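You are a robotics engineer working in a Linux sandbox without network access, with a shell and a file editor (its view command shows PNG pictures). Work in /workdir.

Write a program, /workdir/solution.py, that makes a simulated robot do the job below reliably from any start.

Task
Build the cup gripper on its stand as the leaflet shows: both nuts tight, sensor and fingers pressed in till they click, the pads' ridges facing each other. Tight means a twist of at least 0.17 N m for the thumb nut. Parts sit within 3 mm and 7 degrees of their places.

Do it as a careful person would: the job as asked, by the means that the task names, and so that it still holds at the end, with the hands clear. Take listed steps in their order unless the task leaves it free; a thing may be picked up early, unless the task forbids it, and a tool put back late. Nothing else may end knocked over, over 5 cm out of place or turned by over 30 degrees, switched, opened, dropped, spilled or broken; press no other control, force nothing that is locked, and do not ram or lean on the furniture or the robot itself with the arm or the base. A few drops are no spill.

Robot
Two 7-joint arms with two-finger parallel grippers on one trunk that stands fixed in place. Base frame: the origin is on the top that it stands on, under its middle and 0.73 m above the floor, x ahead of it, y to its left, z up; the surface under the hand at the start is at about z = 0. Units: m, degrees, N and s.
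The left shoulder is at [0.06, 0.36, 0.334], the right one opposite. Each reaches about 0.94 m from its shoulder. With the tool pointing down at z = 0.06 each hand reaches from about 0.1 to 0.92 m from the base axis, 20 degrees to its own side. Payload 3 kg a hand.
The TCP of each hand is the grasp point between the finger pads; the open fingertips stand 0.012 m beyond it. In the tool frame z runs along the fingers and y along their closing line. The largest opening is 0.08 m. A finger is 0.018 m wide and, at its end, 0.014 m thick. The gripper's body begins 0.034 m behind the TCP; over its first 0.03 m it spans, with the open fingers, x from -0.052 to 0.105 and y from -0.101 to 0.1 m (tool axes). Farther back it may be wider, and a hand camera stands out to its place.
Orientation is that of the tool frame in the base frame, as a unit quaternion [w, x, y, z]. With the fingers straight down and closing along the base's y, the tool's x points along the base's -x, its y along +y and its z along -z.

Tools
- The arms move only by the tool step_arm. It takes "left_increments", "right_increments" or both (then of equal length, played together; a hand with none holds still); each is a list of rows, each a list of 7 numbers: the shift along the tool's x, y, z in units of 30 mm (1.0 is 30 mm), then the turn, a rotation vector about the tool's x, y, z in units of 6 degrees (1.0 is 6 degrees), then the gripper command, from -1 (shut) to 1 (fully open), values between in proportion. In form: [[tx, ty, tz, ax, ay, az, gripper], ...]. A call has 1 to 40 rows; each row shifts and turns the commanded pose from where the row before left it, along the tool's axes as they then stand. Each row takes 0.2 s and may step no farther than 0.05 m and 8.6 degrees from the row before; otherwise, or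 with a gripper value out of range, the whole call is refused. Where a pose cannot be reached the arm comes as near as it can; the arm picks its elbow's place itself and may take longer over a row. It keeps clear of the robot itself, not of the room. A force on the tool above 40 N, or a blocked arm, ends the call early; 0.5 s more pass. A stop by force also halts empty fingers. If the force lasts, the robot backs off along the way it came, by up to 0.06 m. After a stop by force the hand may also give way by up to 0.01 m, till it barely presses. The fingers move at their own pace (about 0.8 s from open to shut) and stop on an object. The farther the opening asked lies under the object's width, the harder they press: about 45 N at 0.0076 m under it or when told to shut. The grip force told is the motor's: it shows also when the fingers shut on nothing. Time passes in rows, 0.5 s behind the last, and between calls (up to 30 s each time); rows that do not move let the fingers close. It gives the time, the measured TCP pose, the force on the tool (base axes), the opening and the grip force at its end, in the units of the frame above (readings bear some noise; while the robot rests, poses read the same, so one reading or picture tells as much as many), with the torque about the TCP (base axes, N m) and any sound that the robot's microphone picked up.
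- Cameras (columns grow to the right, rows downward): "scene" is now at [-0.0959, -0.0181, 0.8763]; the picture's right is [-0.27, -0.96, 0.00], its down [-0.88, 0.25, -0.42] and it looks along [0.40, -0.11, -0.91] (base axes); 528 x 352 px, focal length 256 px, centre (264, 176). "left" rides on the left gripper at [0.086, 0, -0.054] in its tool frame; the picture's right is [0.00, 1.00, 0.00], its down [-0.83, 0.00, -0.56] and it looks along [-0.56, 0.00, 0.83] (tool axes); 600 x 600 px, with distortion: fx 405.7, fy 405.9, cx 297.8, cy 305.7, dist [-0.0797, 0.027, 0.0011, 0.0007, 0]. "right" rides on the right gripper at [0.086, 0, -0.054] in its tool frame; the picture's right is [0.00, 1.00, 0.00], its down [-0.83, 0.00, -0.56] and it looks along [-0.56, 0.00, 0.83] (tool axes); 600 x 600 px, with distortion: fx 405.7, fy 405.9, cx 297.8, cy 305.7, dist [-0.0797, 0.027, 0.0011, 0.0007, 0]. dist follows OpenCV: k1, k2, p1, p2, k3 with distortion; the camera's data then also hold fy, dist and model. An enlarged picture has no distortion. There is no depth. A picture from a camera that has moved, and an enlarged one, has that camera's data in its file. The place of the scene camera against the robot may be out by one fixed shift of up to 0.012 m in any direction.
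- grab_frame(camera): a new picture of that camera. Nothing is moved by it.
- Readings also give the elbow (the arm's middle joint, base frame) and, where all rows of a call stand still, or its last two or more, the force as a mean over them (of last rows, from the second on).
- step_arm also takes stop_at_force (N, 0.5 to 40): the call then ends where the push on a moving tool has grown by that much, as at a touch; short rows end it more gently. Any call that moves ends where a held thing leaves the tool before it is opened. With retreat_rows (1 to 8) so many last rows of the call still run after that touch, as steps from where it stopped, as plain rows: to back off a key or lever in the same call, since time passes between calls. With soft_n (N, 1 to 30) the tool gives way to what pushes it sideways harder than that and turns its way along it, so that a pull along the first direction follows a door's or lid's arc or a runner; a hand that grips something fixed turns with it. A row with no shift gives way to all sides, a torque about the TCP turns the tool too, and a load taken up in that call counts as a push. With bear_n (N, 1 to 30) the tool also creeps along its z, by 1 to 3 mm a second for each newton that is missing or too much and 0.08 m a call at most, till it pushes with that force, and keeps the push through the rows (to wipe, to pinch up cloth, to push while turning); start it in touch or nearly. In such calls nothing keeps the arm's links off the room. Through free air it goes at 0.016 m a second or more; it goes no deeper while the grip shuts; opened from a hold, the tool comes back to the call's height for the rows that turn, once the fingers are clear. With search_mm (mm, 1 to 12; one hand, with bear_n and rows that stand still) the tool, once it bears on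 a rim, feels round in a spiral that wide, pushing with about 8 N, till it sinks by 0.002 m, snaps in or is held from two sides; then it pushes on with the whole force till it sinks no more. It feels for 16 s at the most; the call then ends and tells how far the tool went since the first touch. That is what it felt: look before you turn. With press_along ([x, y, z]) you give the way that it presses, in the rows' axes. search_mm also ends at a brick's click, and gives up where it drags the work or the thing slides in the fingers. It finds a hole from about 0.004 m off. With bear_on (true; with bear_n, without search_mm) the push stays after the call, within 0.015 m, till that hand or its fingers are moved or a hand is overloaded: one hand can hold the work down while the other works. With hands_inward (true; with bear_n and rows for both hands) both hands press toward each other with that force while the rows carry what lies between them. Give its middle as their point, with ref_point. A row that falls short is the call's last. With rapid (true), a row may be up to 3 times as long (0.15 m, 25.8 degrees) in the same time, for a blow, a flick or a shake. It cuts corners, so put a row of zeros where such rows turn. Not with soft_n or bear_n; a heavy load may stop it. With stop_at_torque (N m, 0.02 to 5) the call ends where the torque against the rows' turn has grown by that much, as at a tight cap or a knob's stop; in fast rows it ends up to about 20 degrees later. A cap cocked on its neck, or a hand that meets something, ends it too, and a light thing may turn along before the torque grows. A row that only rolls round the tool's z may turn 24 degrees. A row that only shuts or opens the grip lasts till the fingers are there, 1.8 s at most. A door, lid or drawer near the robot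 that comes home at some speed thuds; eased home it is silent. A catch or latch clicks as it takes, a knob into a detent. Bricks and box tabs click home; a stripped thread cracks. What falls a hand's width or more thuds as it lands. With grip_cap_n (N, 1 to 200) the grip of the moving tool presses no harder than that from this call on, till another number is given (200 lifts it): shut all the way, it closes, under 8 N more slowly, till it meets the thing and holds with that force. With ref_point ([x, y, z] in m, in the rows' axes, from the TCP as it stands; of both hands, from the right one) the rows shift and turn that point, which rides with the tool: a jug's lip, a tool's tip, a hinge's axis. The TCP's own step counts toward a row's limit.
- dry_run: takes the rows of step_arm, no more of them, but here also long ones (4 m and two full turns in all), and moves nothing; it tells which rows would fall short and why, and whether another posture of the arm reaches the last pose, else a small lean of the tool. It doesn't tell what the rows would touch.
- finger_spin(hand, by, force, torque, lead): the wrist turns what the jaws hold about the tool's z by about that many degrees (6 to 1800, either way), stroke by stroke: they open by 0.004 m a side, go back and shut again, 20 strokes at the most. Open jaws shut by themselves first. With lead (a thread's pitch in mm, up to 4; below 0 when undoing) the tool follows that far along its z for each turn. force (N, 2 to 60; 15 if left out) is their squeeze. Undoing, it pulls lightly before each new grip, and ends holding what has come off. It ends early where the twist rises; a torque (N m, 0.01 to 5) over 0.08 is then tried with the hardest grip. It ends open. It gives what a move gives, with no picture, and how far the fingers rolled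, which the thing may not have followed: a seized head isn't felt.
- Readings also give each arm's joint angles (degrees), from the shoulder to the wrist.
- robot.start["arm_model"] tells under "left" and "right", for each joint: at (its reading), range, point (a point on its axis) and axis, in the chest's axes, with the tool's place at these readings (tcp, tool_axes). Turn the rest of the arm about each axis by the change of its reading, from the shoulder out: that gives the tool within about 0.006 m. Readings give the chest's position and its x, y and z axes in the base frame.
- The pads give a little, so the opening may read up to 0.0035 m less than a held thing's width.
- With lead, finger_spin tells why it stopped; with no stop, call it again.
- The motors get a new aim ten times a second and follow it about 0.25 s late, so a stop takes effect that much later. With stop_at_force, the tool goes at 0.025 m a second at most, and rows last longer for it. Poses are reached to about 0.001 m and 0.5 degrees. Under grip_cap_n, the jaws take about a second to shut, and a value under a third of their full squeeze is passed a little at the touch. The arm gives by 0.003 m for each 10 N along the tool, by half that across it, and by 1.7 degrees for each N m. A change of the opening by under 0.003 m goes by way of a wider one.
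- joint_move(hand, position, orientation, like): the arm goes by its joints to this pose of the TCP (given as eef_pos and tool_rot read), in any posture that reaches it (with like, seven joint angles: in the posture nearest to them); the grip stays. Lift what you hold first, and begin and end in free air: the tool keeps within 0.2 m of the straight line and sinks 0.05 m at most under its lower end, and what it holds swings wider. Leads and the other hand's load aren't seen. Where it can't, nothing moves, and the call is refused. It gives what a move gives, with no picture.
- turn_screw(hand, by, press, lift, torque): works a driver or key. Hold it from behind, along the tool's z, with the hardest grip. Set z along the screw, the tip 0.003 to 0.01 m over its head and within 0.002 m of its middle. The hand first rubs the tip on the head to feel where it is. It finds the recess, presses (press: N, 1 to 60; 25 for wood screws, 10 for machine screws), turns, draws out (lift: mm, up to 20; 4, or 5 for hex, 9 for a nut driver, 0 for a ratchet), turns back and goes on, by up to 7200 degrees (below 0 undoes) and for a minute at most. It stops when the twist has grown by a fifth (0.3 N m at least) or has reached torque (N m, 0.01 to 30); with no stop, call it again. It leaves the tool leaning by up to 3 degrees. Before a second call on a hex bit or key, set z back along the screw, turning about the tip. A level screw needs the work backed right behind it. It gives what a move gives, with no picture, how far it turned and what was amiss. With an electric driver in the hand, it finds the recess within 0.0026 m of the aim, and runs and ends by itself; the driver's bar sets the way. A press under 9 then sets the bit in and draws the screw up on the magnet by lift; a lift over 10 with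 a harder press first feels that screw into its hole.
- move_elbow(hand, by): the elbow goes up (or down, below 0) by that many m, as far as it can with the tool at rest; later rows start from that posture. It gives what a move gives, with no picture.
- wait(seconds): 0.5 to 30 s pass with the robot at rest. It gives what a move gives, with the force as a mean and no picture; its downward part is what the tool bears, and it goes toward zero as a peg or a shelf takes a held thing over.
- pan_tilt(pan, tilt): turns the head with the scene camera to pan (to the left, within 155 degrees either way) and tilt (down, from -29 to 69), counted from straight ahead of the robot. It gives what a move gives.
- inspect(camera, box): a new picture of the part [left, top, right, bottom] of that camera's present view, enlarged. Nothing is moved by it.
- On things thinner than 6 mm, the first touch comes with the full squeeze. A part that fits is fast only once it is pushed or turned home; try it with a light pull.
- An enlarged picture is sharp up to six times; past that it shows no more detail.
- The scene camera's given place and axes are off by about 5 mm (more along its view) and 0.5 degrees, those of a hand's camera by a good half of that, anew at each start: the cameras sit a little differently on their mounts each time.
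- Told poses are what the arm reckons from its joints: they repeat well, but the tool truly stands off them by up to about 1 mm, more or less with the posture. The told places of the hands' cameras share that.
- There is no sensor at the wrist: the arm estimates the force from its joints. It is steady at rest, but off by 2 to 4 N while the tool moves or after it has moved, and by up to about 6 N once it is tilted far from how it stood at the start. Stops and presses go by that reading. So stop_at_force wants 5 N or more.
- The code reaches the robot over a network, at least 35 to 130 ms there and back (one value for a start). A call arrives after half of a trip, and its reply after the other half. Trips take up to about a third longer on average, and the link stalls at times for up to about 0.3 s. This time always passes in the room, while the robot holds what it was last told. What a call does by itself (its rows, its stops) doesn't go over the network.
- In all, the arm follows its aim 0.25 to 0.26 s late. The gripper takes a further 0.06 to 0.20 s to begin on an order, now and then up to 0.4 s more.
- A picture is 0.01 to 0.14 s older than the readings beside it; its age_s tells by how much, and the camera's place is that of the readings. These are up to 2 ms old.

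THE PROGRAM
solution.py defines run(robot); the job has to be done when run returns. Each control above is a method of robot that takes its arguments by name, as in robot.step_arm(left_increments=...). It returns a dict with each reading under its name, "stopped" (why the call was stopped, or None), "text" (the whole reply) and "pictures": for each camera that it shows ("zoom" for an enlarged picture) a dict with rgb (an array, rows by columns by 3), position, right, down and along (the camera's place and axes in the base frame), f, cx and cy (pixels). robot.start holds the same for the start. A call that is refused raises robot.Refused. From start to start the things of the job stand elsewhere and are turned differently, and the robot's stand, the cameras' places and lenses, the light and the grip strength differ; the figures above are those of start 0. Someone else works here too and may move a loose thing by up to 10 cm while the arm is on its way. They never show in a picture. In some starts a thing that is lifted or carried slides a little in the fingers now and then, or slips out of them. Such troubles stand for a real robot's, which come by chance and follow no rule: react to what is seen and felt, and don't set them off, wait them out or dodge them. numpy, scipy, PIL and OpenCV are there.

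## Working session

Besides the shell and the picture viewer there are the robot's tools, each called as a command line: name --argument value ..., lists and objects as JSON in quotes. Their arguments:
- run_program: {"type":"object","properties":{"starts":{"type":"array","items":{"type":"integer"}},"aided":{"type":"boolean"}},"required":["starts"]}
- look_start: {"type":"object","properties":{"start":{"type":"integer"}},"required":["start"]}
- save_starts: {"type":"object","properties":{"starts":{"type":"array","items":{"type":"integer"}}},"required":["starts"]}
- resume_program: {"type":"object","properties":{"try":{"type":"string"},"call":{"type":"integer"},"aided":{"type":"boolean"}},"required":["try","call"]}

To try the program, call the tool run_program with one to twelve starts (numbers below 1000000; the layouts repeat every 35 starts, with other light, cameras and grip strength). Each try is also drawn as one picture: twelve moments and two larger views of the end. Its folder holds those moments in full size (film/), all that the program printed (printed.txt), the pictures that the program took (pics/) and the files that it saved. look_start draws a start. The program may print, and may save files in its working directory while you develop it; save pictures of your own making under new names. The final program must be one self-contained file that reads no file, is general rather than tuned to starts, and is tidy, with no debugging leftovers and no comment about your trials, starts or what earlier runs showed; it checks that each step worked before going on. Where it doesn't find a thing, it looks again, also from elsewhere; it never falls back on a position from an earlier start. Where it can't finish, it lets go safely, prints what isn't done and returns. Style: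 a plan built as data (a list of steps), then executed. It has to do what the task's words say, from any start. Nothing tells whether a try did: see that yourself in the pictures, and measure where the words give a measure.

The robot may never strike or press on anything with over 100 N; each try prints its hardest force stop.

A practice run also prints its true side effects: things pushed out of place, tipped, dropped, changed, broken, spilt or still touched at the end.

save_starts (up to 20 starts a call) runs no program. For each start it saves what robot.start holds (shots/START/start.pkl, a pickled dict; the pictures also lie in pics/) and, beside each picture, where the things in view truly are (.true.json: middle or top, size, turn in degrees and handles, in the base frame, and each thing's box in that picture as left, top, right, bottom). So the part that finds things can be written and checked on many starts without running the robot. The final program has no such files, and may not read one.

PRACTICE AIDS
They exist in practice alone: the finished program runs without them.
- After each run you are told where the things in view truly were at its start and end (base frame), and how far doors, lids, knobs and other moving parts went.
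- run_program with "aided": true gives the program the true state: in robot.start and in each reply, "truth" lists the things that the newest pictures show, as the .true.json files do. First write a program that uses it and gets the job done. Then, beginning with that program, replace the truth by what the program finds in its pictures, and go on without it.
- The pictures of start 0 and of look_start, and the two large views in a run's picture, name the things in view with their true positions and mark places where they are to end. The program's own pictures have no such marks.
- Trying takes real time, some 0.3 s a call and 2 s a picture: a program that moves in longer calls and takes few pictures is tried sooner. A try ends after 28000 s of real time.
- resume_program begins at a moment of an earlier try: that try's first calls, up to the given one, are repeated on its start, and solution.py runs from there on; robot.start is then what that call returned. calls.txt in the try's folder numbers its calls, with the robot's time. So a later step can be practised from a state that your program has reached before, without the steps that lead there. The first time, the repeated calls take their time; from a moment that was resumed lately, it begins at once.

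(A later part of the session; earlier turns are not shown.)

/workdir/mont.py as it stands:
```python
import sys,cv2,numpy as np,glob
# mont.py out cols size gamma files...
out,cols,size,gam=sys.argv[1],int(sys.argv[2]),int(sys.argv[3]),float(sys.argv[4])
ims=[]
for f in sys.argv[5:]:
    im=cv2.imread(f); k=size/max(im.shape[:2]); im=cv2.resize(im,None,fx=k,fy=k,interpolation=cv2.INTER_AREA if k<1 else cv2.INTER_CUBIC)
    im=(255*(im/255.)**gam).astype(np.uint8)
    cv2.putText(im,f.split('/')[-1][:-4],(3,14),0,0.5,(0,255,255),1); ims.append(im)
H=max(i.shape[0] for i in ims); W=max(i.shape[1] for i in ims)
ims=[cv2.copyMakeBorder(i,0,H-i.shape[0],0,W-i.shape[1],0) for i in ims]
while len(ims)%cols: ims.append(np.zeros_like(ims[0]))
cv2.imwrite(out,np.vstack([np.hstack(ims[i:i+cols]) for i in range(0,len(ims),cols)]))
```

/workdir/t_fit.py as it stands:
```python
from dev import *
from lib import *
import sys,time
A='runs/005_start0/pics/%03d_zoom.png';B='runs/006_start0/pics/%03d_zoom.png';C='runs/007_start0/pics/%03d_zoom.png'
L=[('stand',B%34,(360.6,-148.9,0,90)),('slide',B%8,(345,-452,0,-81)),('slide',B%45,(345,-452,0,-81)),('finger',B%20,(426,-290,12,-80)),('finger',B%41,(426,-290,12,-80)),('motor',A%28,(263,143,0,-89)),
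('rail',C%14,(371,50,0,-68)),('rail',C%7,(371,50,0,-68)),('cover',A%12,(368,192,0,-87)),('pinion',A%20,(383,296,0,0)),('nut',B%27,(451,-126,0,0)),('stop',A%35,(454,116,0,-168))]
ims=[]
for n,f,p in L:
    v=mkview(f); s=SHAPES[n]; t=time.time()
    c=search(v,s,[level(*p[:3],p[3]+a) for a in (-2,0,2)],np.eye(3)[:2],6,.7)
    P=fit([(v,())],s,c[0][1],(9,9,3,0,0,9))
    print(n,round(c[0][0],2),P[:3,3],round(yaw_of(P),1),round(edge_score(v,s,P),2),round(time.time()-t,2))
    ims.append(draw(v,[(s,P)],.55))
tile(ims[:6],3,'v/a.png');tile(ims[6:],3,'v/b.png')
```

run_program --starts '[24,25,26,27,28,29,30,31,32,33,34]' --aided true

```text
start 24: the program ran to its end; ended at 34 s after 34 calls; force stops 0; side effects: none; picture: runs/010_start24/film.png
truly, at the start (base frame, m): adapter disc middle [0.089, 0.155, 0.006], turned 80.0 degrees; motor block middle [0.462, 0.462, 0.024], turned -64.0 degrees; rail housing middle [0.326, 0.372, 0.009], turned -95.0 degrees; cover plate middle [0.39, 0.558, 0.005], turned 176.0 degrees; toothed slide middle [0.169, -0.247, 0.011], turned -41.0 degrees; end stop middle [0.435, 0.039, 0.011], turned -162.0 degrees; cup pad middle [0.24, 0.175, 0.017], turned -22.0 degrees; toothed slide middle [0.16, -0.102, 0.011], turned 34.0 degrees; end stop middle [0.381, 0.232, 0.011], turned -16.0 degrees; cup pad middle [0.519, -0.213, 0.017], turned -38.0 degrees; thumb nut middle [0.219, 0.272, 0.008], turned 165.0 degrees; gripper finger middle [0.341, 0.018, 0.048], turned -79.0 degrees; thumb nut middle [0.432, 0.304, 0.008], turned 2.0 degrees; gripper finger middle [0.364, -0.104, 0.048], turned -79.0 degrees; leaflet middle [0.647, 0.088, 0.133], turned -96.0 degrees; parts holder middle [0.353, -0.043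, 0.012], turned -79.0 degrees
truly, at the end (base frame, m): adapter disc middle [0.089, 0.155, 0.006], turned 80.0 degrees; motor block middle [0.462, 0.462, 0.024], turned -64.0 degrees; toothed slide middle [0.169, -0.247, 0.011], turned -41.0 degrees; cup pad middle [0.24, 0.175, 0.017], turned -22.0 degrees; toothed slide middle [0.16, -0.102, 0.011], turned 34.0 degrees; gripper finger middle [0.341, 0.018, 0.048], turned -79.0 degrees; gripper finger middle [0.364, -0.104, 0.048], turned -79.0 degrees; cup sensor middle [0.306, 0.068, 0.016], turned -15.0 degrees

start 25: the program ran to its end; ended at 35 s after 34 calls; force stops 0; side effects: none; picture: runs/010_start25/film.png
truly, at the start (base frame, m): adapter disc middle [0.439, 0.378, 0.006], turned 91.0 degrees; light ring middle [0.26, -0.099, 0.005], turned -81.0 degrees; motor block middle [0.084, 0.157, 0.024], turned 41.0 degrees; rail housing middle [0.148, -0.09, 0.009], turned -75.0 degrees; cover plate middle [0.337, 0.181, 0.005], turned -96.0 degrees; toothed slide middle [0.258, 0.035, 0.011], turned 116.0 degrees; end stop middle [0.252, 0.365, 0.011], turned -155.0 degrees; cup pad middle [0.23, -0.178, 0.017], turned 93.0 degrees; toothed slide middle [0.506, 0.069, 0.011], turned -31.0 degrees; end stop middle [0.523, 0.168, 0.011], turned -99.0 degrees; cup pad middle [0.359, -0.297, 0.017], turned -112.0 degrees; thumb nut middle [0.06, -0.186, 0.008], turned 75.0 degrees; gripper finger middle [0.445, -0.225, 0.048], turned -94.0 degrees; thumb nut middle [0.349, -0.203, 0.008], turned -85.0 degrees; gripper finger middle [0.436, -0.349, 0.048], turned -94.0 degrees; cup sensor middle [0.522, -0.417, 0.016], turned 85.0 degrees
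truly, at the end (base frame, m): adapter disc middle [0.439, 0.378, 0.006], turned 91.0 degrees; light ring middle [0.26, -0.099, 0.005], turned -81.0 degrees; motor block middle [0.084, 0.157, 0.024], turned 41.0 degrees; rail housing middle [0.148, -0.09, 0.009], turned -75.0 degrees; toothed slide middle [0.258, 0.035, 0.011], turned 116.0 degrees; cup pad middle [0.23, -0.178, 0.017], turned 93.0 degrees; toothed slide middle [0.506, 0.069, 0.011], turned -31.0 degrees; end stop middle [0.523, 0.168, 0.011], turned -99.0 degrees

start 26: the program ran to its end; ended at 32 s after 34 calls; force stops 0; side effects: none; picture: runs/010_start26/film.png
truly, at the start (base frame, m): adapter disc middle [0.396, 0.393, 0.006], turned -136.0 degrees; light ring middle [0.453, 0.268, 0.005], turned 164.0 degrees; motor block middle [0.2, 0.236, 0.024], turned 55.0 degrees; rail housing middle [0.355, 0.167, 0.009], turned -105.0 degrees; cover plate middle [0.045, 0.097, 0.005], turned -25.0 degrees; toothed slide middle [0.362, -0.105, 0.011], turned -16.0 degrees; cup pad middle [0.197, -0.349, 0.017], turned -27.0 degrees; toothed slide middle [0.194, -0.033, 0.011], turned -83.0 degrees; end stop middle [0.53, 0.314, 0.011], turned 116.0 degrees; cup pad middle [0.405, 0.027, 0.017], turned 23.0 degrees; gripper finger middle [0.346, -0.192, 0.048], turned -80.0 degrees; gripper finger middle [0.368, -0.314, 0.048], turned -80.0 degrees; cup sensor middle [0.489, -0.246, 0.016], turned -133.0 degrees; parts holder middle [0.357, -0.253, 0.012], turned -80.0 degrees; leaflet middle [0.627, 0.017, 0.133], turned -94.0 degrees; notebook middle [0.61, 0.47, 0.007], turned -78.0 degrees
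truly, at the end (base frame, m): light ring middle [0.453, 0.268, 0.005], turned 164.0 degrees; motor block middle [0.2, 0.236, 0.024], turned 55.0 degrees; rail housing middle [0.355, 0.167, 0.009], turned -105.0 degrees; cover plate middle [0.045, 0.097, 0.005], turned -25.0 degrees; toothed slide middle [0.362, -0.105, 0.011], turned -16.0 degrees; toothed slide middle [0.194, -0.033, 0.011], turned -83.0 degrees; end stop middle [0.53, 0.314, 0.011], turned 116.0 degrees; cup pad middle [0.405, 0.027, 0.017], turned 23.0 degrees; thumb nut middle [0.2, -0.198, 0.008], turned -151.0 degrees; thumb nut middle [0.241, 0.078, 0.008], turned -72.0 degrees

start 27: the program ran to its end; ended at 32 s after 34 calls; force stops 0; side effects: none; picture: runs/010_start27/film.png
truly, at the start (base frame, m): adapter disc middle [0.261, 0.026, 0.006], turned 19.0 degrees; light ring middle [0.271, 0.41, 0.005], turned -135.0 degrees; motor block middle [0.218, 0.173, 0.024], turned 5.0 degrees; rail housing middle [0.379, 0.307, 0.009], turned -108.0 degrees; cover plate middle [0.486, 0.159, 0.005], turned -75.0 degrees; toothed slide middle [0.295, -0.119, 0.011], turned -1.0 degrees; cup pad middle [0.505, 0.076, 0.017], turned 9.0 degrees; toothed slide middle [0.222, -0.221, 0.011], turned 5.0 degrees; cup pad middle [0.485, -0.27, 0.017], turned -150.0 degrees; gripper finger middle [0.465, -0.073, 0.048], turned -90.0 degrees; gripper finger middle [0.465, -0.197, 0.048], turned -90.0 degrees; leaflet middle [0.665, 0.111, 0.133], turned -90.0 degrees; parts holder middle [0.465, -0.135, 0.012], turned -90.0 degrees
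truly, at the end (base frame, m): adapter disc middle [0.261, 0.026, 0.006], turned 19.0 degrees; motor block middle [0.218, 0.173, 0.024], turned 5.0 degrees; toothed slide middle [0.295, -0.119, 0.011], turned -1.0 degrees; toothed slide middle [0.222, -0.221, 0.011], turned 5.0 degrees

start 28: the program ran to its end; ended at 32 s after 34 calls; force stops 0; side effects: none; picture: runs/010_start28/film.png
truly, at the start (base frame, m): adapter disc middle [0.16, 0.207, 0.006], turned -69.0 degrees; light ring middle [0.38, 0.25, 0.005], turned -174.0 degrees; motor block middle [0.35, 0.476, 0.024], turned -105.0 degrees; rail housing middle [0.241, 0.034, 0.009], turned -96.0 degrees; cover plate middle [0.494, 0.325, 0.005], turned 14.0 degrees; toothed slide middle [0.113, -0.117, 0.011], turned 17.0 degrees; end stop middle [0.395, 0.548, 0.011], turned -95.0 degrees; cup pad middle [0.388, -0.167, 0.017], turned -16.0 degrees; toothed slide middle [0.387, -0.082, 0.011], turned -23.0 degrees; cup pad middle [0.264, -0.241, 0.017], turned -46.0 degrees; thumb nut middle [0.317, -0.182, 0.008], turned -26.0 degrees; gripper finger middle [0.537, -0.095, 0.048], turned -94.0 degrees; thumb nut middle [0.459, -0.007, 0.008], turned 179.0 degrees; gripper finger middle [0.528, -0.219, 0.048], turned -94.0 degrees; parts holder middle [0.532, -0.157, 0.012], turned -94.0 degrees; leaflet middle [0.689, 0.15, 0.133], turned -90.0 degrees
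truly, at the end (base frame, m): adapter disc middle [0.16, 0.207, 0.006], turned -69.0 degrees; rail housing middle [0.241, 0.034, 0.009], turned -96.0 degrees; cover plate middle [0.494, 0.325, 0.005], turned 14.0 degrees; toothed slide middle [0.113, -0.117, 0.011], turned 17.0 degrees; toothed slide middle [0.387, -0.082, 0.011], turned -23.0 degrees; cup pad middle [0.264, -0.241, 0.017], turned -46.0 degrees; thumb nut middle [0.317, -0.182, 0.008], turned -26.0 degrees; thumb nut middle [0.459, -0.007, 0.008], turned 179.0 degrees; cup sensor middle [0.349, 0.074, 0.016], turned -93.0 degrees

start 29: the program ran to its end; ended at 34 s after 34 calls; force stops 0; side effects: none; picture: runs/010_start29/film.png
truly, at the start (base frame, m): adapter disc middle [0.181, -0.154, 0.006], turned -94.0 degrees; light ring middle [0.145, 0.244, 0.005], turned -29.0 degrees; motor block middle [0.136, -0.021, 0.024], turned 134.0 degrees; rail housing middle [0.333, 0.217, 0.009], turned 93.0 degrees; cover plate middle [0.471, 0.003, 0.005], turned -40.0 degrees; toothed slide middle [0.266, 0.042, 0.011], turned 1.0 degrees; end stop middle [0.501, 0.169, 0.011], turned -116.0 degrees; cup pad middle [0.283, -0.031, 0.017], turned -98.0 degrees; toothed slide middle [0.408, -0.427, 0.011], turned 26.0 degrees; end stop middle [0.125, 0.144, 0.011], turned -105.0 degrees; cup pad middle [0.161, -0.246, 0.017], turned 18.0 degrees; thumb nut middle [0.262, -0.286, 0.008], turned -170.0 degrees; gripper finger middle [0.447, -0.229, 0.048], turned -115.0 degrees; thumb nut middle [0.314, -0.143, 0.008], turned 28.0 degrees; gripper finger middle [0.395, -0.341, 0.048], turned -115.0 degrees; cup sensor middle [0.517, -0.375, 0.016], turned -148.0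 degrees
truly, at the end (base frame, m): adapter disc middle [0.181, -0.154, 0.006], turned -94.0 degrees; light ring middle [0.145, 0.244, 0.005], turned -29.0 degrees; motor block middle [0.136, -0.021, 0.024], turned 134.0 degrees; cover plate middle [0.471, 0.003, 0.005], turned -40.0 degrees; toothed slide middle [0.266, 0.042, 0.011], turned 1.0 degrees; end stop middle [0.501, 0.169, 0.011], turned -116.0 degrees; cup pad middle [0.283, -0.031, 0.017], turned -98.0 degrees; end stop middle [0.125, 0.144, 0.011], turned -105.0 degrees; cup pad middle [0.161, -0.246, 0.017], turned 18.0 degrees; gripper finger middle [0.447, -0.229, 0.048], turned -115.0 degrees; thumb nut middle [0.314, -0.143, 0.008], turned 28.0 degrees

start 30: the program ran to its end; ended at 33 s after 34 calls; force stops 0; side effects: none; picture: runs/010_start30/film.png
truly, at the start (base frame, m): adapter disc middle [0.308, 0.254, 0.006], turned -82.0 degrees; light ring middle [0.266, 0.509, 0.005], turned -91.0 degrees; motor block middle [0.486, 0.2, 0.024], turned 109.0 degrees; rail housing middle [0.262, 0.088, 0.009], turned -79.0 degrees; cover plate middle [0.62, 0.355, 0.005], turned -180.0 degrees; toothed slide middle [0.301, -0.194, 0.011], turned -169.0 degrees; end stop middle [0.361, 0.486, 0.011], turned -6.0 degrees; cup pad middle [0.31, -0.272, 0.017], turned -143.0 degrees; toothed slide middle [0.283, -0.099, 0.011], turned -113.0 degrees; cup pad middle [0.19, -0.081, 0.017], turned 120.0 degrees; thumb nut middle [0.476, 0.051, 0.008], turned 124.0 degrees; gripper finger middle [0.483, -0.162, 0.048], turned -94.0 degrees; thumb nut middle [0.408, -0.234, 0.008], turned 87.0 degrees; gripper finger middle [0.473, -0.285, 0.048], turned -94.0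 degrees; cup sensor middle [0.535, 0.02, 0.016], turned -126.0 degrees; parts holder middle [0.478, -0.224, 0.012], turned -94.0 degrees
truly, at the end (base frame, m): motor block middle [0.486, 0.2, 0.024], turned 109.0 degrees; rail housing middle [0.262, 0.088, 0.009], turned -79.0 degrees; cover plate middle [0.62, 0.355, 0.005], turned -180.0 degrees; toothed slide middle [0.301, -0.194, 0.011], turned -169.0 degrees; toothed slide middle [0.283, -0.099, 0.011], turned -113.0 degrees; cup pad middle [0.19, -0.081, 0.017], turned 120.0 degrees; cup sensor middle [0.535, 0.02, 0.016], turned -126.0 degrees

start 31: the program ran to its end; ended at 32 s after 34 calls; force stops 0; side effects: none; picture: runs/010_start31/film.png
truly, at the start (base frame, m): adapter disc middle [0.117, 0.227, 0.006], turned 13.0 degrees; light ring middle [0.322, 0.455, 0.005], turned 7.0 degrees; motor block middle [0.561, 0.423, 0.024], turned 146.0 degrees; rail housing middle [0.351, 0.296, 0.009], turned -176.0 degrees; cover plate middle [0.227, 0.204, 0.005], turned 142.0 degrees; pinion middle [0.449, 0.124, 0.005], turned -50.0 degrees; toothed slide middle [0.356, -0.157, 0.011], turned 97.0 degrees; end stop middle [0.48, 0.305, 0.011], turned 64.0 degrees; cup pad middle [0.477, -0.294, 0.017], turned 111.0 degrees; toothed slide middle [0.254, 0.081, 0.011], turned -95.0 degrees; cup pad middle [0.19, -0.031, 0.017], turned 85.0 degrees; thumb nut middle [0.551, -0.227, 0.008], turned -105.0 degrees; gripper finger middle [0.514, 0.019, 0.048], turned -97.0 degrees; gripper finger middle [0.499, -0.104, 0.048], turned -97.0 degrees; parts holder middle [0.506, -0.043, 0.012], turned -97.0 degrees; leaflet middle [0.677, 0.11, 0.133], turned -90.0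 degrees
truly, at the end (base frame, m): motor block middle [0.561, 0.423, 0.024], turned 146.0 degrees; rail housing middle [0.351, 0.296, 0.009], turned -176.0 degrees; cover plate middle [0.227, 0.204, 0.005], turned 142.0 degrees; pinion middle [0.449, 0.124, 0.005], turned -50.0 degrees; toothed slide middle [0.356, -0.157, 0.011], turned 97.0 degrees; end stop middle [0.48, 0.305, 0.011], turned 64.0 degrees; toothed slide middle [0.254, 0.081, 0.011], turned -95.0 degrees; cup pad middle [0.19, -0.031, 0.017], turned 85.0 degrees; thumb nut middle [0.219, -0.187, 0.008], turned -98.0 degrees; cup sensor middle [0.303, -0.164, 0.016], turned -138.0 degrees

start 32: the program ran to its end; ended at 35 s after 34 calls; force stops 0; side effects: none; picture: runs/010_start32/film.png
truly, at the start (base frame, m): adapter disc middle [0.135, -0.08, 0.006], turned -157.0 degrees; light ring middle [0.207, 0.37, 0.005], turned -101.0 degrees; motor block middle [0.125, 0.195, 0.024], turned -62.0 degrees; rail housing middle [0.354, 0.25, 0.009], turned -69.0 degrees; cover plate middle [0.384, 0.097, 0.005], turned -160.0 degrees; toothed slide middle [0.242, -0.034, 0.011], turned -107.0 degrees; end stop middle [0.501, 0.136, 0.011], turned -36.0 degrees; cup pad middle [0.225, -0.294, 0.017], turned -31.0 degrees; toothed slide middle [0.136, 0.039, 0.011], turned -40.0 degrees; cup pad middle [0.625, -0.397, 0.017], turned 13.0 degrees; thumb nut middle [0.315, -0.199, 0.008], turned -112.0 degrees; gripper finger middle [0.319, -0.332, 0.048], turned -60.0 degrees; thumb nut middle [0.437, -0.142, 0.008], turned 85.0 degrees; gripper finger middle [0.382, -0.439, 0.048], turned -60.0 degrees; leaflet middle [0.663, 0.016, 0.133], turned -91.0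 degrees; parts holder middle [0.351, -0.386, 0.012], turned -60.0 degrees
truly, at the end (base frame, m): adapter disc middle [0.135, -0.08, 0.006], turned -157.0 degrees; motor block middle [0.125, 0.195, 0.024], turned -62.0 degrees; cover plate middle [0.384, 0.097, 0.005], turned -160.0 degrees; toothed slide middle [0.242, -0.034, 0.011], turned -107.0 degrees; end stop middle [0.501, 0.136, 0.011], turned -36.0 degrees; cup pad middle [0.225, -0.294, 0.017], turned -31.0 degrees; toothed slide middle [0.136, 0.039, 0.011], turned -40.0 degrees; thumb nut middle [0.315, -0.199, 0.008], turned -112.0 degrees; cup sensor middle [0.172, -0.172, 0.016], turned 22.0 degrees

start 33: the program ran to its end; ended at 32 s after 34 calls; force stops 0; side effects: none; picture: runs/010_start33/film.png
truly, at the start (base frame, m): adapter disc middle [0.222, 0.148, 0.006], turned 96.0 degrees; light ring middle [0.335, 0.487, 0.005], turned 65.0 degrees; motor block middle [0.217, 0.366, 0.024], turned -10.0 degrees; rail housing middle [0.346, 0.325, 0.009], turned 110.0 degrees; cover plate middle [0.453, 0.37, 0.005], turned 87.0 degrees; pinion middle [0.519, 0.484, 0.005], turned 36.0 degrees; toothed slide middle [0.255, -0.261, 0.011], turned -16.0 degrees; end stop middle [0.468, 0.247, 0.011], turned -57.0 degrees; cup pad middle [0.535, -0.185, 0.017], turned 104.0 degrees; toothed slide middle [0.583, -0.095, 0.011], turned 141.0 degrees; end stop middle [0.46, 0.438, 0.011], turned 129.0 degrees; cup pad middle [0.32, -0.04, 0.017], turned -34.0 degrees; thumb nut middle [0.51, 0.108, 0.008], turned -26.0 degrees; gripper finger middle [0.403, -0.057, 0.048], turned -84.0 degrees; thumb nut middle [0.36, 0.051, 0.008], turned -17.0 degrees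; gripper finger middle [0.417, -0.18, 0.048], turned -84.0 degrees
truly, at the end (base frame, m): adapter disc middle [0.222, 0.148, 0.006], turned 96.0 degrees; light ring middle [0.335, 0.487, 0.005], turned 65.0 degrees; rail housing middle [0.346, 0.325, 0.009], turned 110.0 degrees; cover plate middle [0.453, 0.37, 0.005], turned 87.0 degrees; pinion middle [0.519, 0.484, 0.005], turned 36.0 degrees; toothed slide middle [0.255, -0.261, 0.011], turned -16.0 degrees; end stop middle [0.468, 0.247, 0.011], turned -57.0 degrees; toothed slide middle [0.583, -0.095, 0.011], turned 141.0 degrees; end stop middle [0.46, 0.438, 0.011], turned 129.0 degrees; cup pad middle [0.32, -0.04, 0.017], turned -34.0 degrees; thumb nut middle [0.51, 0.108, 0.008], turned -26.0 degrees; gripper finger middle [0.403, -0.057, 0.048], turned -84.0 degrees; thumb nut middle [0.36, 0.051, 0.008], turned -17.0 degrees; cup sensor middle [0.227, 0.091, 0.016], turned -74.0 degrees

start 34: the program ran to its end; ended at 33 s after 34 calls; force stops 0; side effects: none; picture: runs/010_start34/film.png
truly, at the start (base frame, m): adapter disc middle [0.232, 0.218, 0.006], turned 121.0 degrees; light ring middle [0.298, 0.444, 0.005], turned 6.0 degrees; motor block middle [0.227, 0.345, 0.024], turned -18.0 degrees; rail housing middle [0.454, 0.044, 0.009], turned -93.0 degrees; cover plate middle [0.468, 0.409, 0.005], turned -167.0 degrees; toothed slide middle [0.295, -0.19, 0.011], turned -96.0 degrees; cup pad middle [0.371, -0.334, 0.017], turned -19.0 degrees; toothed slide middle [0.239, 0.046, 0.011], turned 14.0 degrees; cup pad middle [0.243, -0.327, 0.017], turned 12.0 degrees; thumb nut middle [0.292, -0.106, 0.008], turned 132.0 degrees; gripper finger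 middle [0.491, -0.179, 0.048], turned -96.0 degrees; gripper finger middle [0.477, -0.302, 0.048], turned -96.0 degrees; leaflet middle [0.675, 0.11, 0.133], turned -97.0 degrees; parts holder middle [0.484, -0.24, 0.012], turned -96.0 degrees
truly, at the end (base frame, m): adapter disc middle [0.232, 0.218, 0.006], turned 121.0 degrees; rail housing middle [0.454, 0.044, 0.009], turned -93.0 degrees; toothed slide middle [0.295, -0.19, 0.011], turned -96.0 degrees; end stop middle [0.294, 0.107, 0.011], turned -149.0 degrees; toothed slide middle [0.239, 0.046, 0.011], turned 14.0 degrees; thumb nut middle [0.292, -0.106, 0.008], turned 132.0 degrees; thumb nut middle [0.383, -0.109, 0.008], turned -3.0 degrees; cup sensor middle [0.295, -0.057, 0.016], turned -153.0 degrees
```

```bash
cd /workdir && ls && cat build.sh && wc -l src/*.py dev.py mont.py t_fit.py
```

```text
build.sh
dev.py
lib.py
mont.py
pics
runs
shots
solution.py
src
start0
t_fit.py
t_lay.py
t_lay2.py
v
#!/bin/bash
# build.sh [out] : joins src/NN_*.py
out=${1:-solution.py}
python3 - "$out" <<'PY'
import sys,glob
open(sys.argv[1],'w').write('\n\n'.join(open(f).read().rstrip('\n')+'\n' for f in sorted(glob.glob('/workdir/src/[0-9][0-9]_*.py'))))
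PY
   11 src/00_head.py
  206 src/10_geometry.py
   41 src/20_parts.py
  151 src/30_vision.py
  170 src/40_arm.py
   44 src/kin0.py
   29 dev.py
   12 mont.py
   14 t_fit.py
  678 total
```

```bash
cd /workdir && cat src/00_head.py src/10_geometry.py src/20_parts.py
```

```text
"""Builds the cup gripper on its stand.

Lengths are in millimetres and angles in degrees, except in the calls to the robot.
"""
import itertools
from dataclasses import dataclass, field

import cv2
import numpy as np
from numpy.linalg import inv, norm
from scipy.spatial.transform import Rotation
# ---------------------------------------------------------------- geometry

def rotation(vector):
    """Rotation matrix of a rotation vector in degrees."""
    return cv2.Rodrigues(np.radians(np.asarray(vector, float)))[0]


def rotation_vector(matrix):
    return Rotation.from_matrix(matrix).as_rotvec(degrees=True)


def frame(position=(0, 0, 0), axes=np.eye(3)):
    result = np.eye(4)
    result[:3, :3], result[:3, 3] = axes, position
    return result


def level(x=0.0, y=0.0, z=0.0, yaw=0.0):
    """An upright frame."""
    return frame((x, y, z), rotation((0, 0, yaw)))


def twist(values):
    """A frame from a shift and a rotation vector."""
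    return frame(values[:3], rotation(values[3:]))


def offset(a, b):
    """The twist that leads from frame a to frame b, in a's axes."""
    step = inv(a) @ b
    return np.r_[step[:3, 3], rotation_vector(step[:3, :3])]


def apply(pose, points):
    return np.asarray(points, float) @ pose[:3, :3].T + pose[:3, 3]


def yaw_of(pose):
    return np.degrees(np.arctan2(pose[1, 0], pose[0, 0]))


def wrap(angle, period=360.0):
    return (angle + period / 2) % period - period / 2


def unit(vectors):
    return vectors / np.maximum(norm(vectors, axis=-1, keepdims=True), 1e-9)


def lifted(pose, height):
    return level(z=height) @ pose


def gap(a, b):
    """Level distance between the origins of two frames."""
    return norm(a[:2, 3] - b[:2, 3])


def rectangle(x0, x1, y0, y1):
    return np.array([(x0, y0), (x1, y0), (x1, y1), (x0, y1)], float)


def circle(radius, x=0.0, y=0.0, corners=32):
    angles = np.linspace(0, 2 * np.pi, corners, endpoint=False)
    return np.c_[x + radius * np.cos(angles), y + radius * np.sin(angles)]


def at_height(points, z):
    return np.c_[points, np.full(len(points), z)]


def walk(outline, spacing):
    """Points along a closed counter-clockwise outline, with their outward normals."""
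    points, normals = [], []
    for a, b in zip(outline, np.roll(outline, -1, axis=0)):
        count = max(1, round(norm(b - a) / spacing))
        points.append(a + np.outer((np.arange(count) + 0.5) / count, b - a))
        normals.append(np.tile(unit(np.array([b[1] - a[1], a[0] - b[0]])), (count, 1)))
    return np.vstack(points), np.vstack(normals)


class Prism:
    """An upright convex solid whose top edge may be bevelled."""

    def __init__(self, outline, bottom, top, bevel=0.0):
        self.outline, self.bottom, self.top, self.bevel = np.array(outline, float), bottom, top, bevel
        points, normals = walk(self.outline, np.inf)
        sides = np.c_[at_height(normals, 0), np.sum(points * normals, axis=1)]
        planes = [sides, [(0, 0, 1, top), (0, 0, -1, -bottom)]]
        if bevel:
            planes.append((sides + (0, 0, 1, top - bevel)) / np.sqrt(2))
        self.planes = np.vstack(planes)
        self.corners = np.vstack([at_height(self.outline, bottom), at_height(self.outline, top)])

    def holds(self, points):
        return np.all(points @ self.planes[:, :3].T < self.planes[:, 3], axis=1)

    def hides(self, points, eye):
        """Which of the lines from the points to the eye pass through this solid."""
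        outside = points @ self.planes[:, :3].T - self.planes[:, 3]
        rate = (eye - points) @ self.planes[:, :3].T
        crossing = -outside / np.where(abs(rate) < 1e-9, 1e-9, rate)
        enter = np.where(rate <= -1e-9, crossing, 0).max(axis=1)
        leave = np.where(rate > -1e-9, crossing, 1).min(axis=1)
        return enter < leave

    def rims(self, spacing):
        """Rows of point, tangent and the normals of the two faces that meet there."""
        points, normals = walk(self.outline, spacing)
        side, up = at_height(normals, 0), np.tile((0, 0, 1.0), (len(points), 1))
        along = np.cross(up, side)
        rows = [np.c_[at_height(points, self.bottom), along, side, -up],
                np.c_[at_height(points - self.bevel * normals, self.top), along, side, up]]
        if self.bevel:
            rows.append(np.c_[at_height(points, self.top - self.bevel), along, side, unit(side + up)])
        return rows

    def heights(self, spacing):
        count = max(1, round((self.top - self.bevel - self.bottom) / spacing))
        return self.bottom + (np.arange(count) + 0.5) / count * (self.top - self.bevel - self.bottom)

    def edges(self, spacing):
        rows = self.rims(spacing)
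        normals = self.planes[:len(self.outline), :3]
        for corner, after, before in zip(self.outline, normals, np.roll(normals, 1, axis=0)):
            if after @ before < 0.6:
                rows.append([(*corner, z, 0, 0, 1, *after, *before) for z in self.heights(spacing)])
        return np.vstack(rows)

    def limbs(self, eye, spacing):
        """Edges that depend on the point of view."""
        return np.zeros((0, 12))


class Cylinder(Prism):
    def __init__(self, radius, bottom, top, bevel=0.0, x=0.0, y=0.0):
        super().__init__(circle(radius, x, y, 48 if radius > 20 else 32 if radius > 6 else 16), bottom, top, bevel)
        self.radius, self.centre = radius, np.array([x, y])

    def limbs(self, eye, spacing):
        towards = eye[:2] - self.centre
        if norm(towards) < 2 * self.radius:
            return np.zeros((0, 12))
        rows = []
        for side in (-1, 1):
            angle = np.arctan2(towards[1], towards[0]) + side * np.arccos(self.radius / norm(towards))
            out = np.array([np.cos(angle), np.sin(angle), 0])
            rows += [(*(self.centre + self.radius * out[:2]), z, 0, 0, 1, *out, *out) for z in self.heights(spacing)]
        return np.array(rows)


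def box(half_x, half_y, bottom, top, bevel=0.0, x=0.0, y=0.0):
    return Prism(rectangle(x - half_x, x + half_x, y - half_y, y + half_y), bottom, top, bevel)


class Shape:
    """Solids, and the holes in their tops as (outline, height)."""

    def __init__(self, solids, holes=(), spacing=2.0):
        self.solids, self.holes, self.spacing = solids, holes, spacing
        rows = np.vstack([solid.edges(spacing) for solid in solids])
        point, first, second = rows[:, :3], rows[:, 6:9], rows[:, 9:]
        filled = sum(self.holds(point + 0.1 * way).astype(int)
                     for way in (first + second, first - 1.3 * second, second - 1.3 * first))
        rows = [rows[filled % 2 == 0]]
        for outline, z in holes:
            points, normals = walk(outline, spacing)
            up = np.tile((0, 0, 1.0), (len(points), 1))
            rows.append(np.c_[at_height(points, z), np.cross(up, at_height(normals, 0)), up, up])
        self.fixed_edges = np.vstack(rows)
        self.corners = np.vstack([solid.corners for solid in solids])
        self.low, self.high = self.corners.min(axis=0), self.corners.max(axis=0)
        self.middle = (self.low + self.high) / 2
        self.radius = norm(self.corners - self.middle, axis=1).max()
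        self.cloud = self.surface(3.0)

    def holds(self, points):
        return np.any([solid.holds(points) for solid in self.solids], axis=0)

    def hides(self, points, eye):
        return np.any([solid.hides(points, eye) for solid in self.solids], axis=0)

    def edges(self, eye):
        """Points and tangents of the edges that show from the eye."""
        rows = np.vstack([self.fixed_edges] + [solid.limbs(eye, self.spacing) for solid in self.solids])
        shown = ~self.hides(rows[:, :3] + 0.15 * (rows[:, 6:9] + rows[:, 9:]), eye)
        return rows[shown, :3], rows[shown, 3:6]

    def tops(self, spacing):
        """Points on the faces that look up."""
        xs, ys = (np.arange(self.low[i] + spacing / 2, self.high[i], spacing) for i in (0, 1))
        grid = np.stack(np.meshgrid(xs, ys), axis=-1).reshape(-1, 2)
        found = []
        for solid in self.solids:
            points = at_height(grid, solid.top + 0.1)
            found.append(points[solid.holds(points - (0, 0, 0.2)) & ~self.holds(points)])
        found = np.vstack(found)
        for outline, z in self.holes:
            found = found[~Prism(outline, z - 1, z + 1).holds(found)]
        return found

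    def surface(self, spacing):
        """Points all over the sides and tops, for keeping clear of them."""
        walls = [at_height(np.vstack([solid.outline, walk(solid.outline, spacing)[0]]), z) for solid in self.solids
                 for z in np.linspace(solid.bottom, solid.top, 2 + int((solid.top - solid.bottom) / 8))]
        return np.vstack(walls + [self.tops(2 * spacing)])
# ------------------------------------------------------------------- parts

EDGE_CONTRAST = 0.06
ROD = 20.0


def rod_holes(radius, z):
    return [(circle(radius, x, corners=20), z) for x in (-ROD, ROD)]


def rounded(half_x, half_y, radius):
    arc = circle(radius, corners=16)
    return np.vstack([np.roll(arc, -4 * i, axis=0)[:5] + (sx * (half_x - radius), sy * (half_y - radius))
                      for i, (sx, sy) in enumerate(((1, 1), (-1, 1), (-1, -1), (1, -1)))])


SHAPES = dict(
    stand=Shape([box(70, 55, 0, 8, 0.5), Cylinder(24, 8, 18), Cylinder(31, 18, 26, 0.5)]
                + [Cylinder(3, 26, 115.5, 1, x) for x in (-ROD, ROD)],
                [(circle(4.2, x, y, 16), 8.5) for x in (-58, 58) for y in (-43, 43)], 3),
    disc=Shape([Cylinder(29, 0, 12, 0.4)], rod_holes(3.8, 12)),
    ring=Shape([Cylinder(29, 0, 10, 0.4)], rod_holes(3.8, 10) + [(circle(11.2), 10)]),
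    motor=Shape([Cylinder(29, 0, 30, 0.4), Cylinder(3, 30, 48, 1)], rod_holes(3.8, 30)),
    rail=Shape([box(82, 26, 0, 8)] + [box(83, 3.3, 8, 19, 0.8, y=y) for y in (-22.7, 22.7)]
               + [box(2, 19.4, 8, 19, 0.8, x) for x in (-81, 81)] + [box(4, 8.4, 8, 19, 0.8, x) for x in (-28, 28)]
               + [box(6.3, 4.4, 8, 19, 0.8, x, y) for x in (-72.7, 72.7) for y in (-15, 15)],
               rod_holes(3.8, 8) + [(circle(4, corners=20), 8)], 3),
    pinion=Shape([Cylinder(7.8, 0, 10)], [(circle(3.1, corners=20), 9.2), (circle(3.9, corners=20), 10)], 1.5),
    slide=Shape([box(12, 19, 0, 22, 0.8), Prism(rectangle(12, 80, -19, -9.3), 0, 10)],
                [(rectangle(-5, 5, -11, 11), 22)]),
    stop=Shape([box(6, 10, 0, 22)], spacing=1.5),
    cover=Shape([Prism(rounded(32, 26, 3), 0, 10, 0.3)], rod_holes(3.7, 10) + [(circle(5, corners=20), 10)]),
    nut=Shape([Cylinder(11.1, 0, 16, 0.4)], [(circle(3.7, corners=20), 16)], 1.5),
    sensor=Shape([Cylinder(4.5, 0, 8.5), Cylinder(7, 8.5, 31, 1)], [(circle(3.5, corners=20), 31.5)], 1.5),
    finger=Shape([box(4, 10, 0, 16), box(7, 14, 16, 30, 0.5), box(4, 11, 30, 72, 1.2)]),
    pad=Shape([box(8.5, 15.5, 0, 34),
               Prism([(8.5, 3), (15, 13), (15, 15.5), (8.5, 15.5)], 0, 34),
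               Prism([(8.5, -3), (8.5, -15.5), (15, -15.5), (15, -13)], 0, 34)], spacing=1.5),
    holder=Shape([box(85, 28, 0, 12, 0.5)] + [box(8, 14.5, 12, 24, 0.8, x) for x in (-62, 62)]
                 + [Cylinder(8, 12, 18)], spacing=4),
)
```

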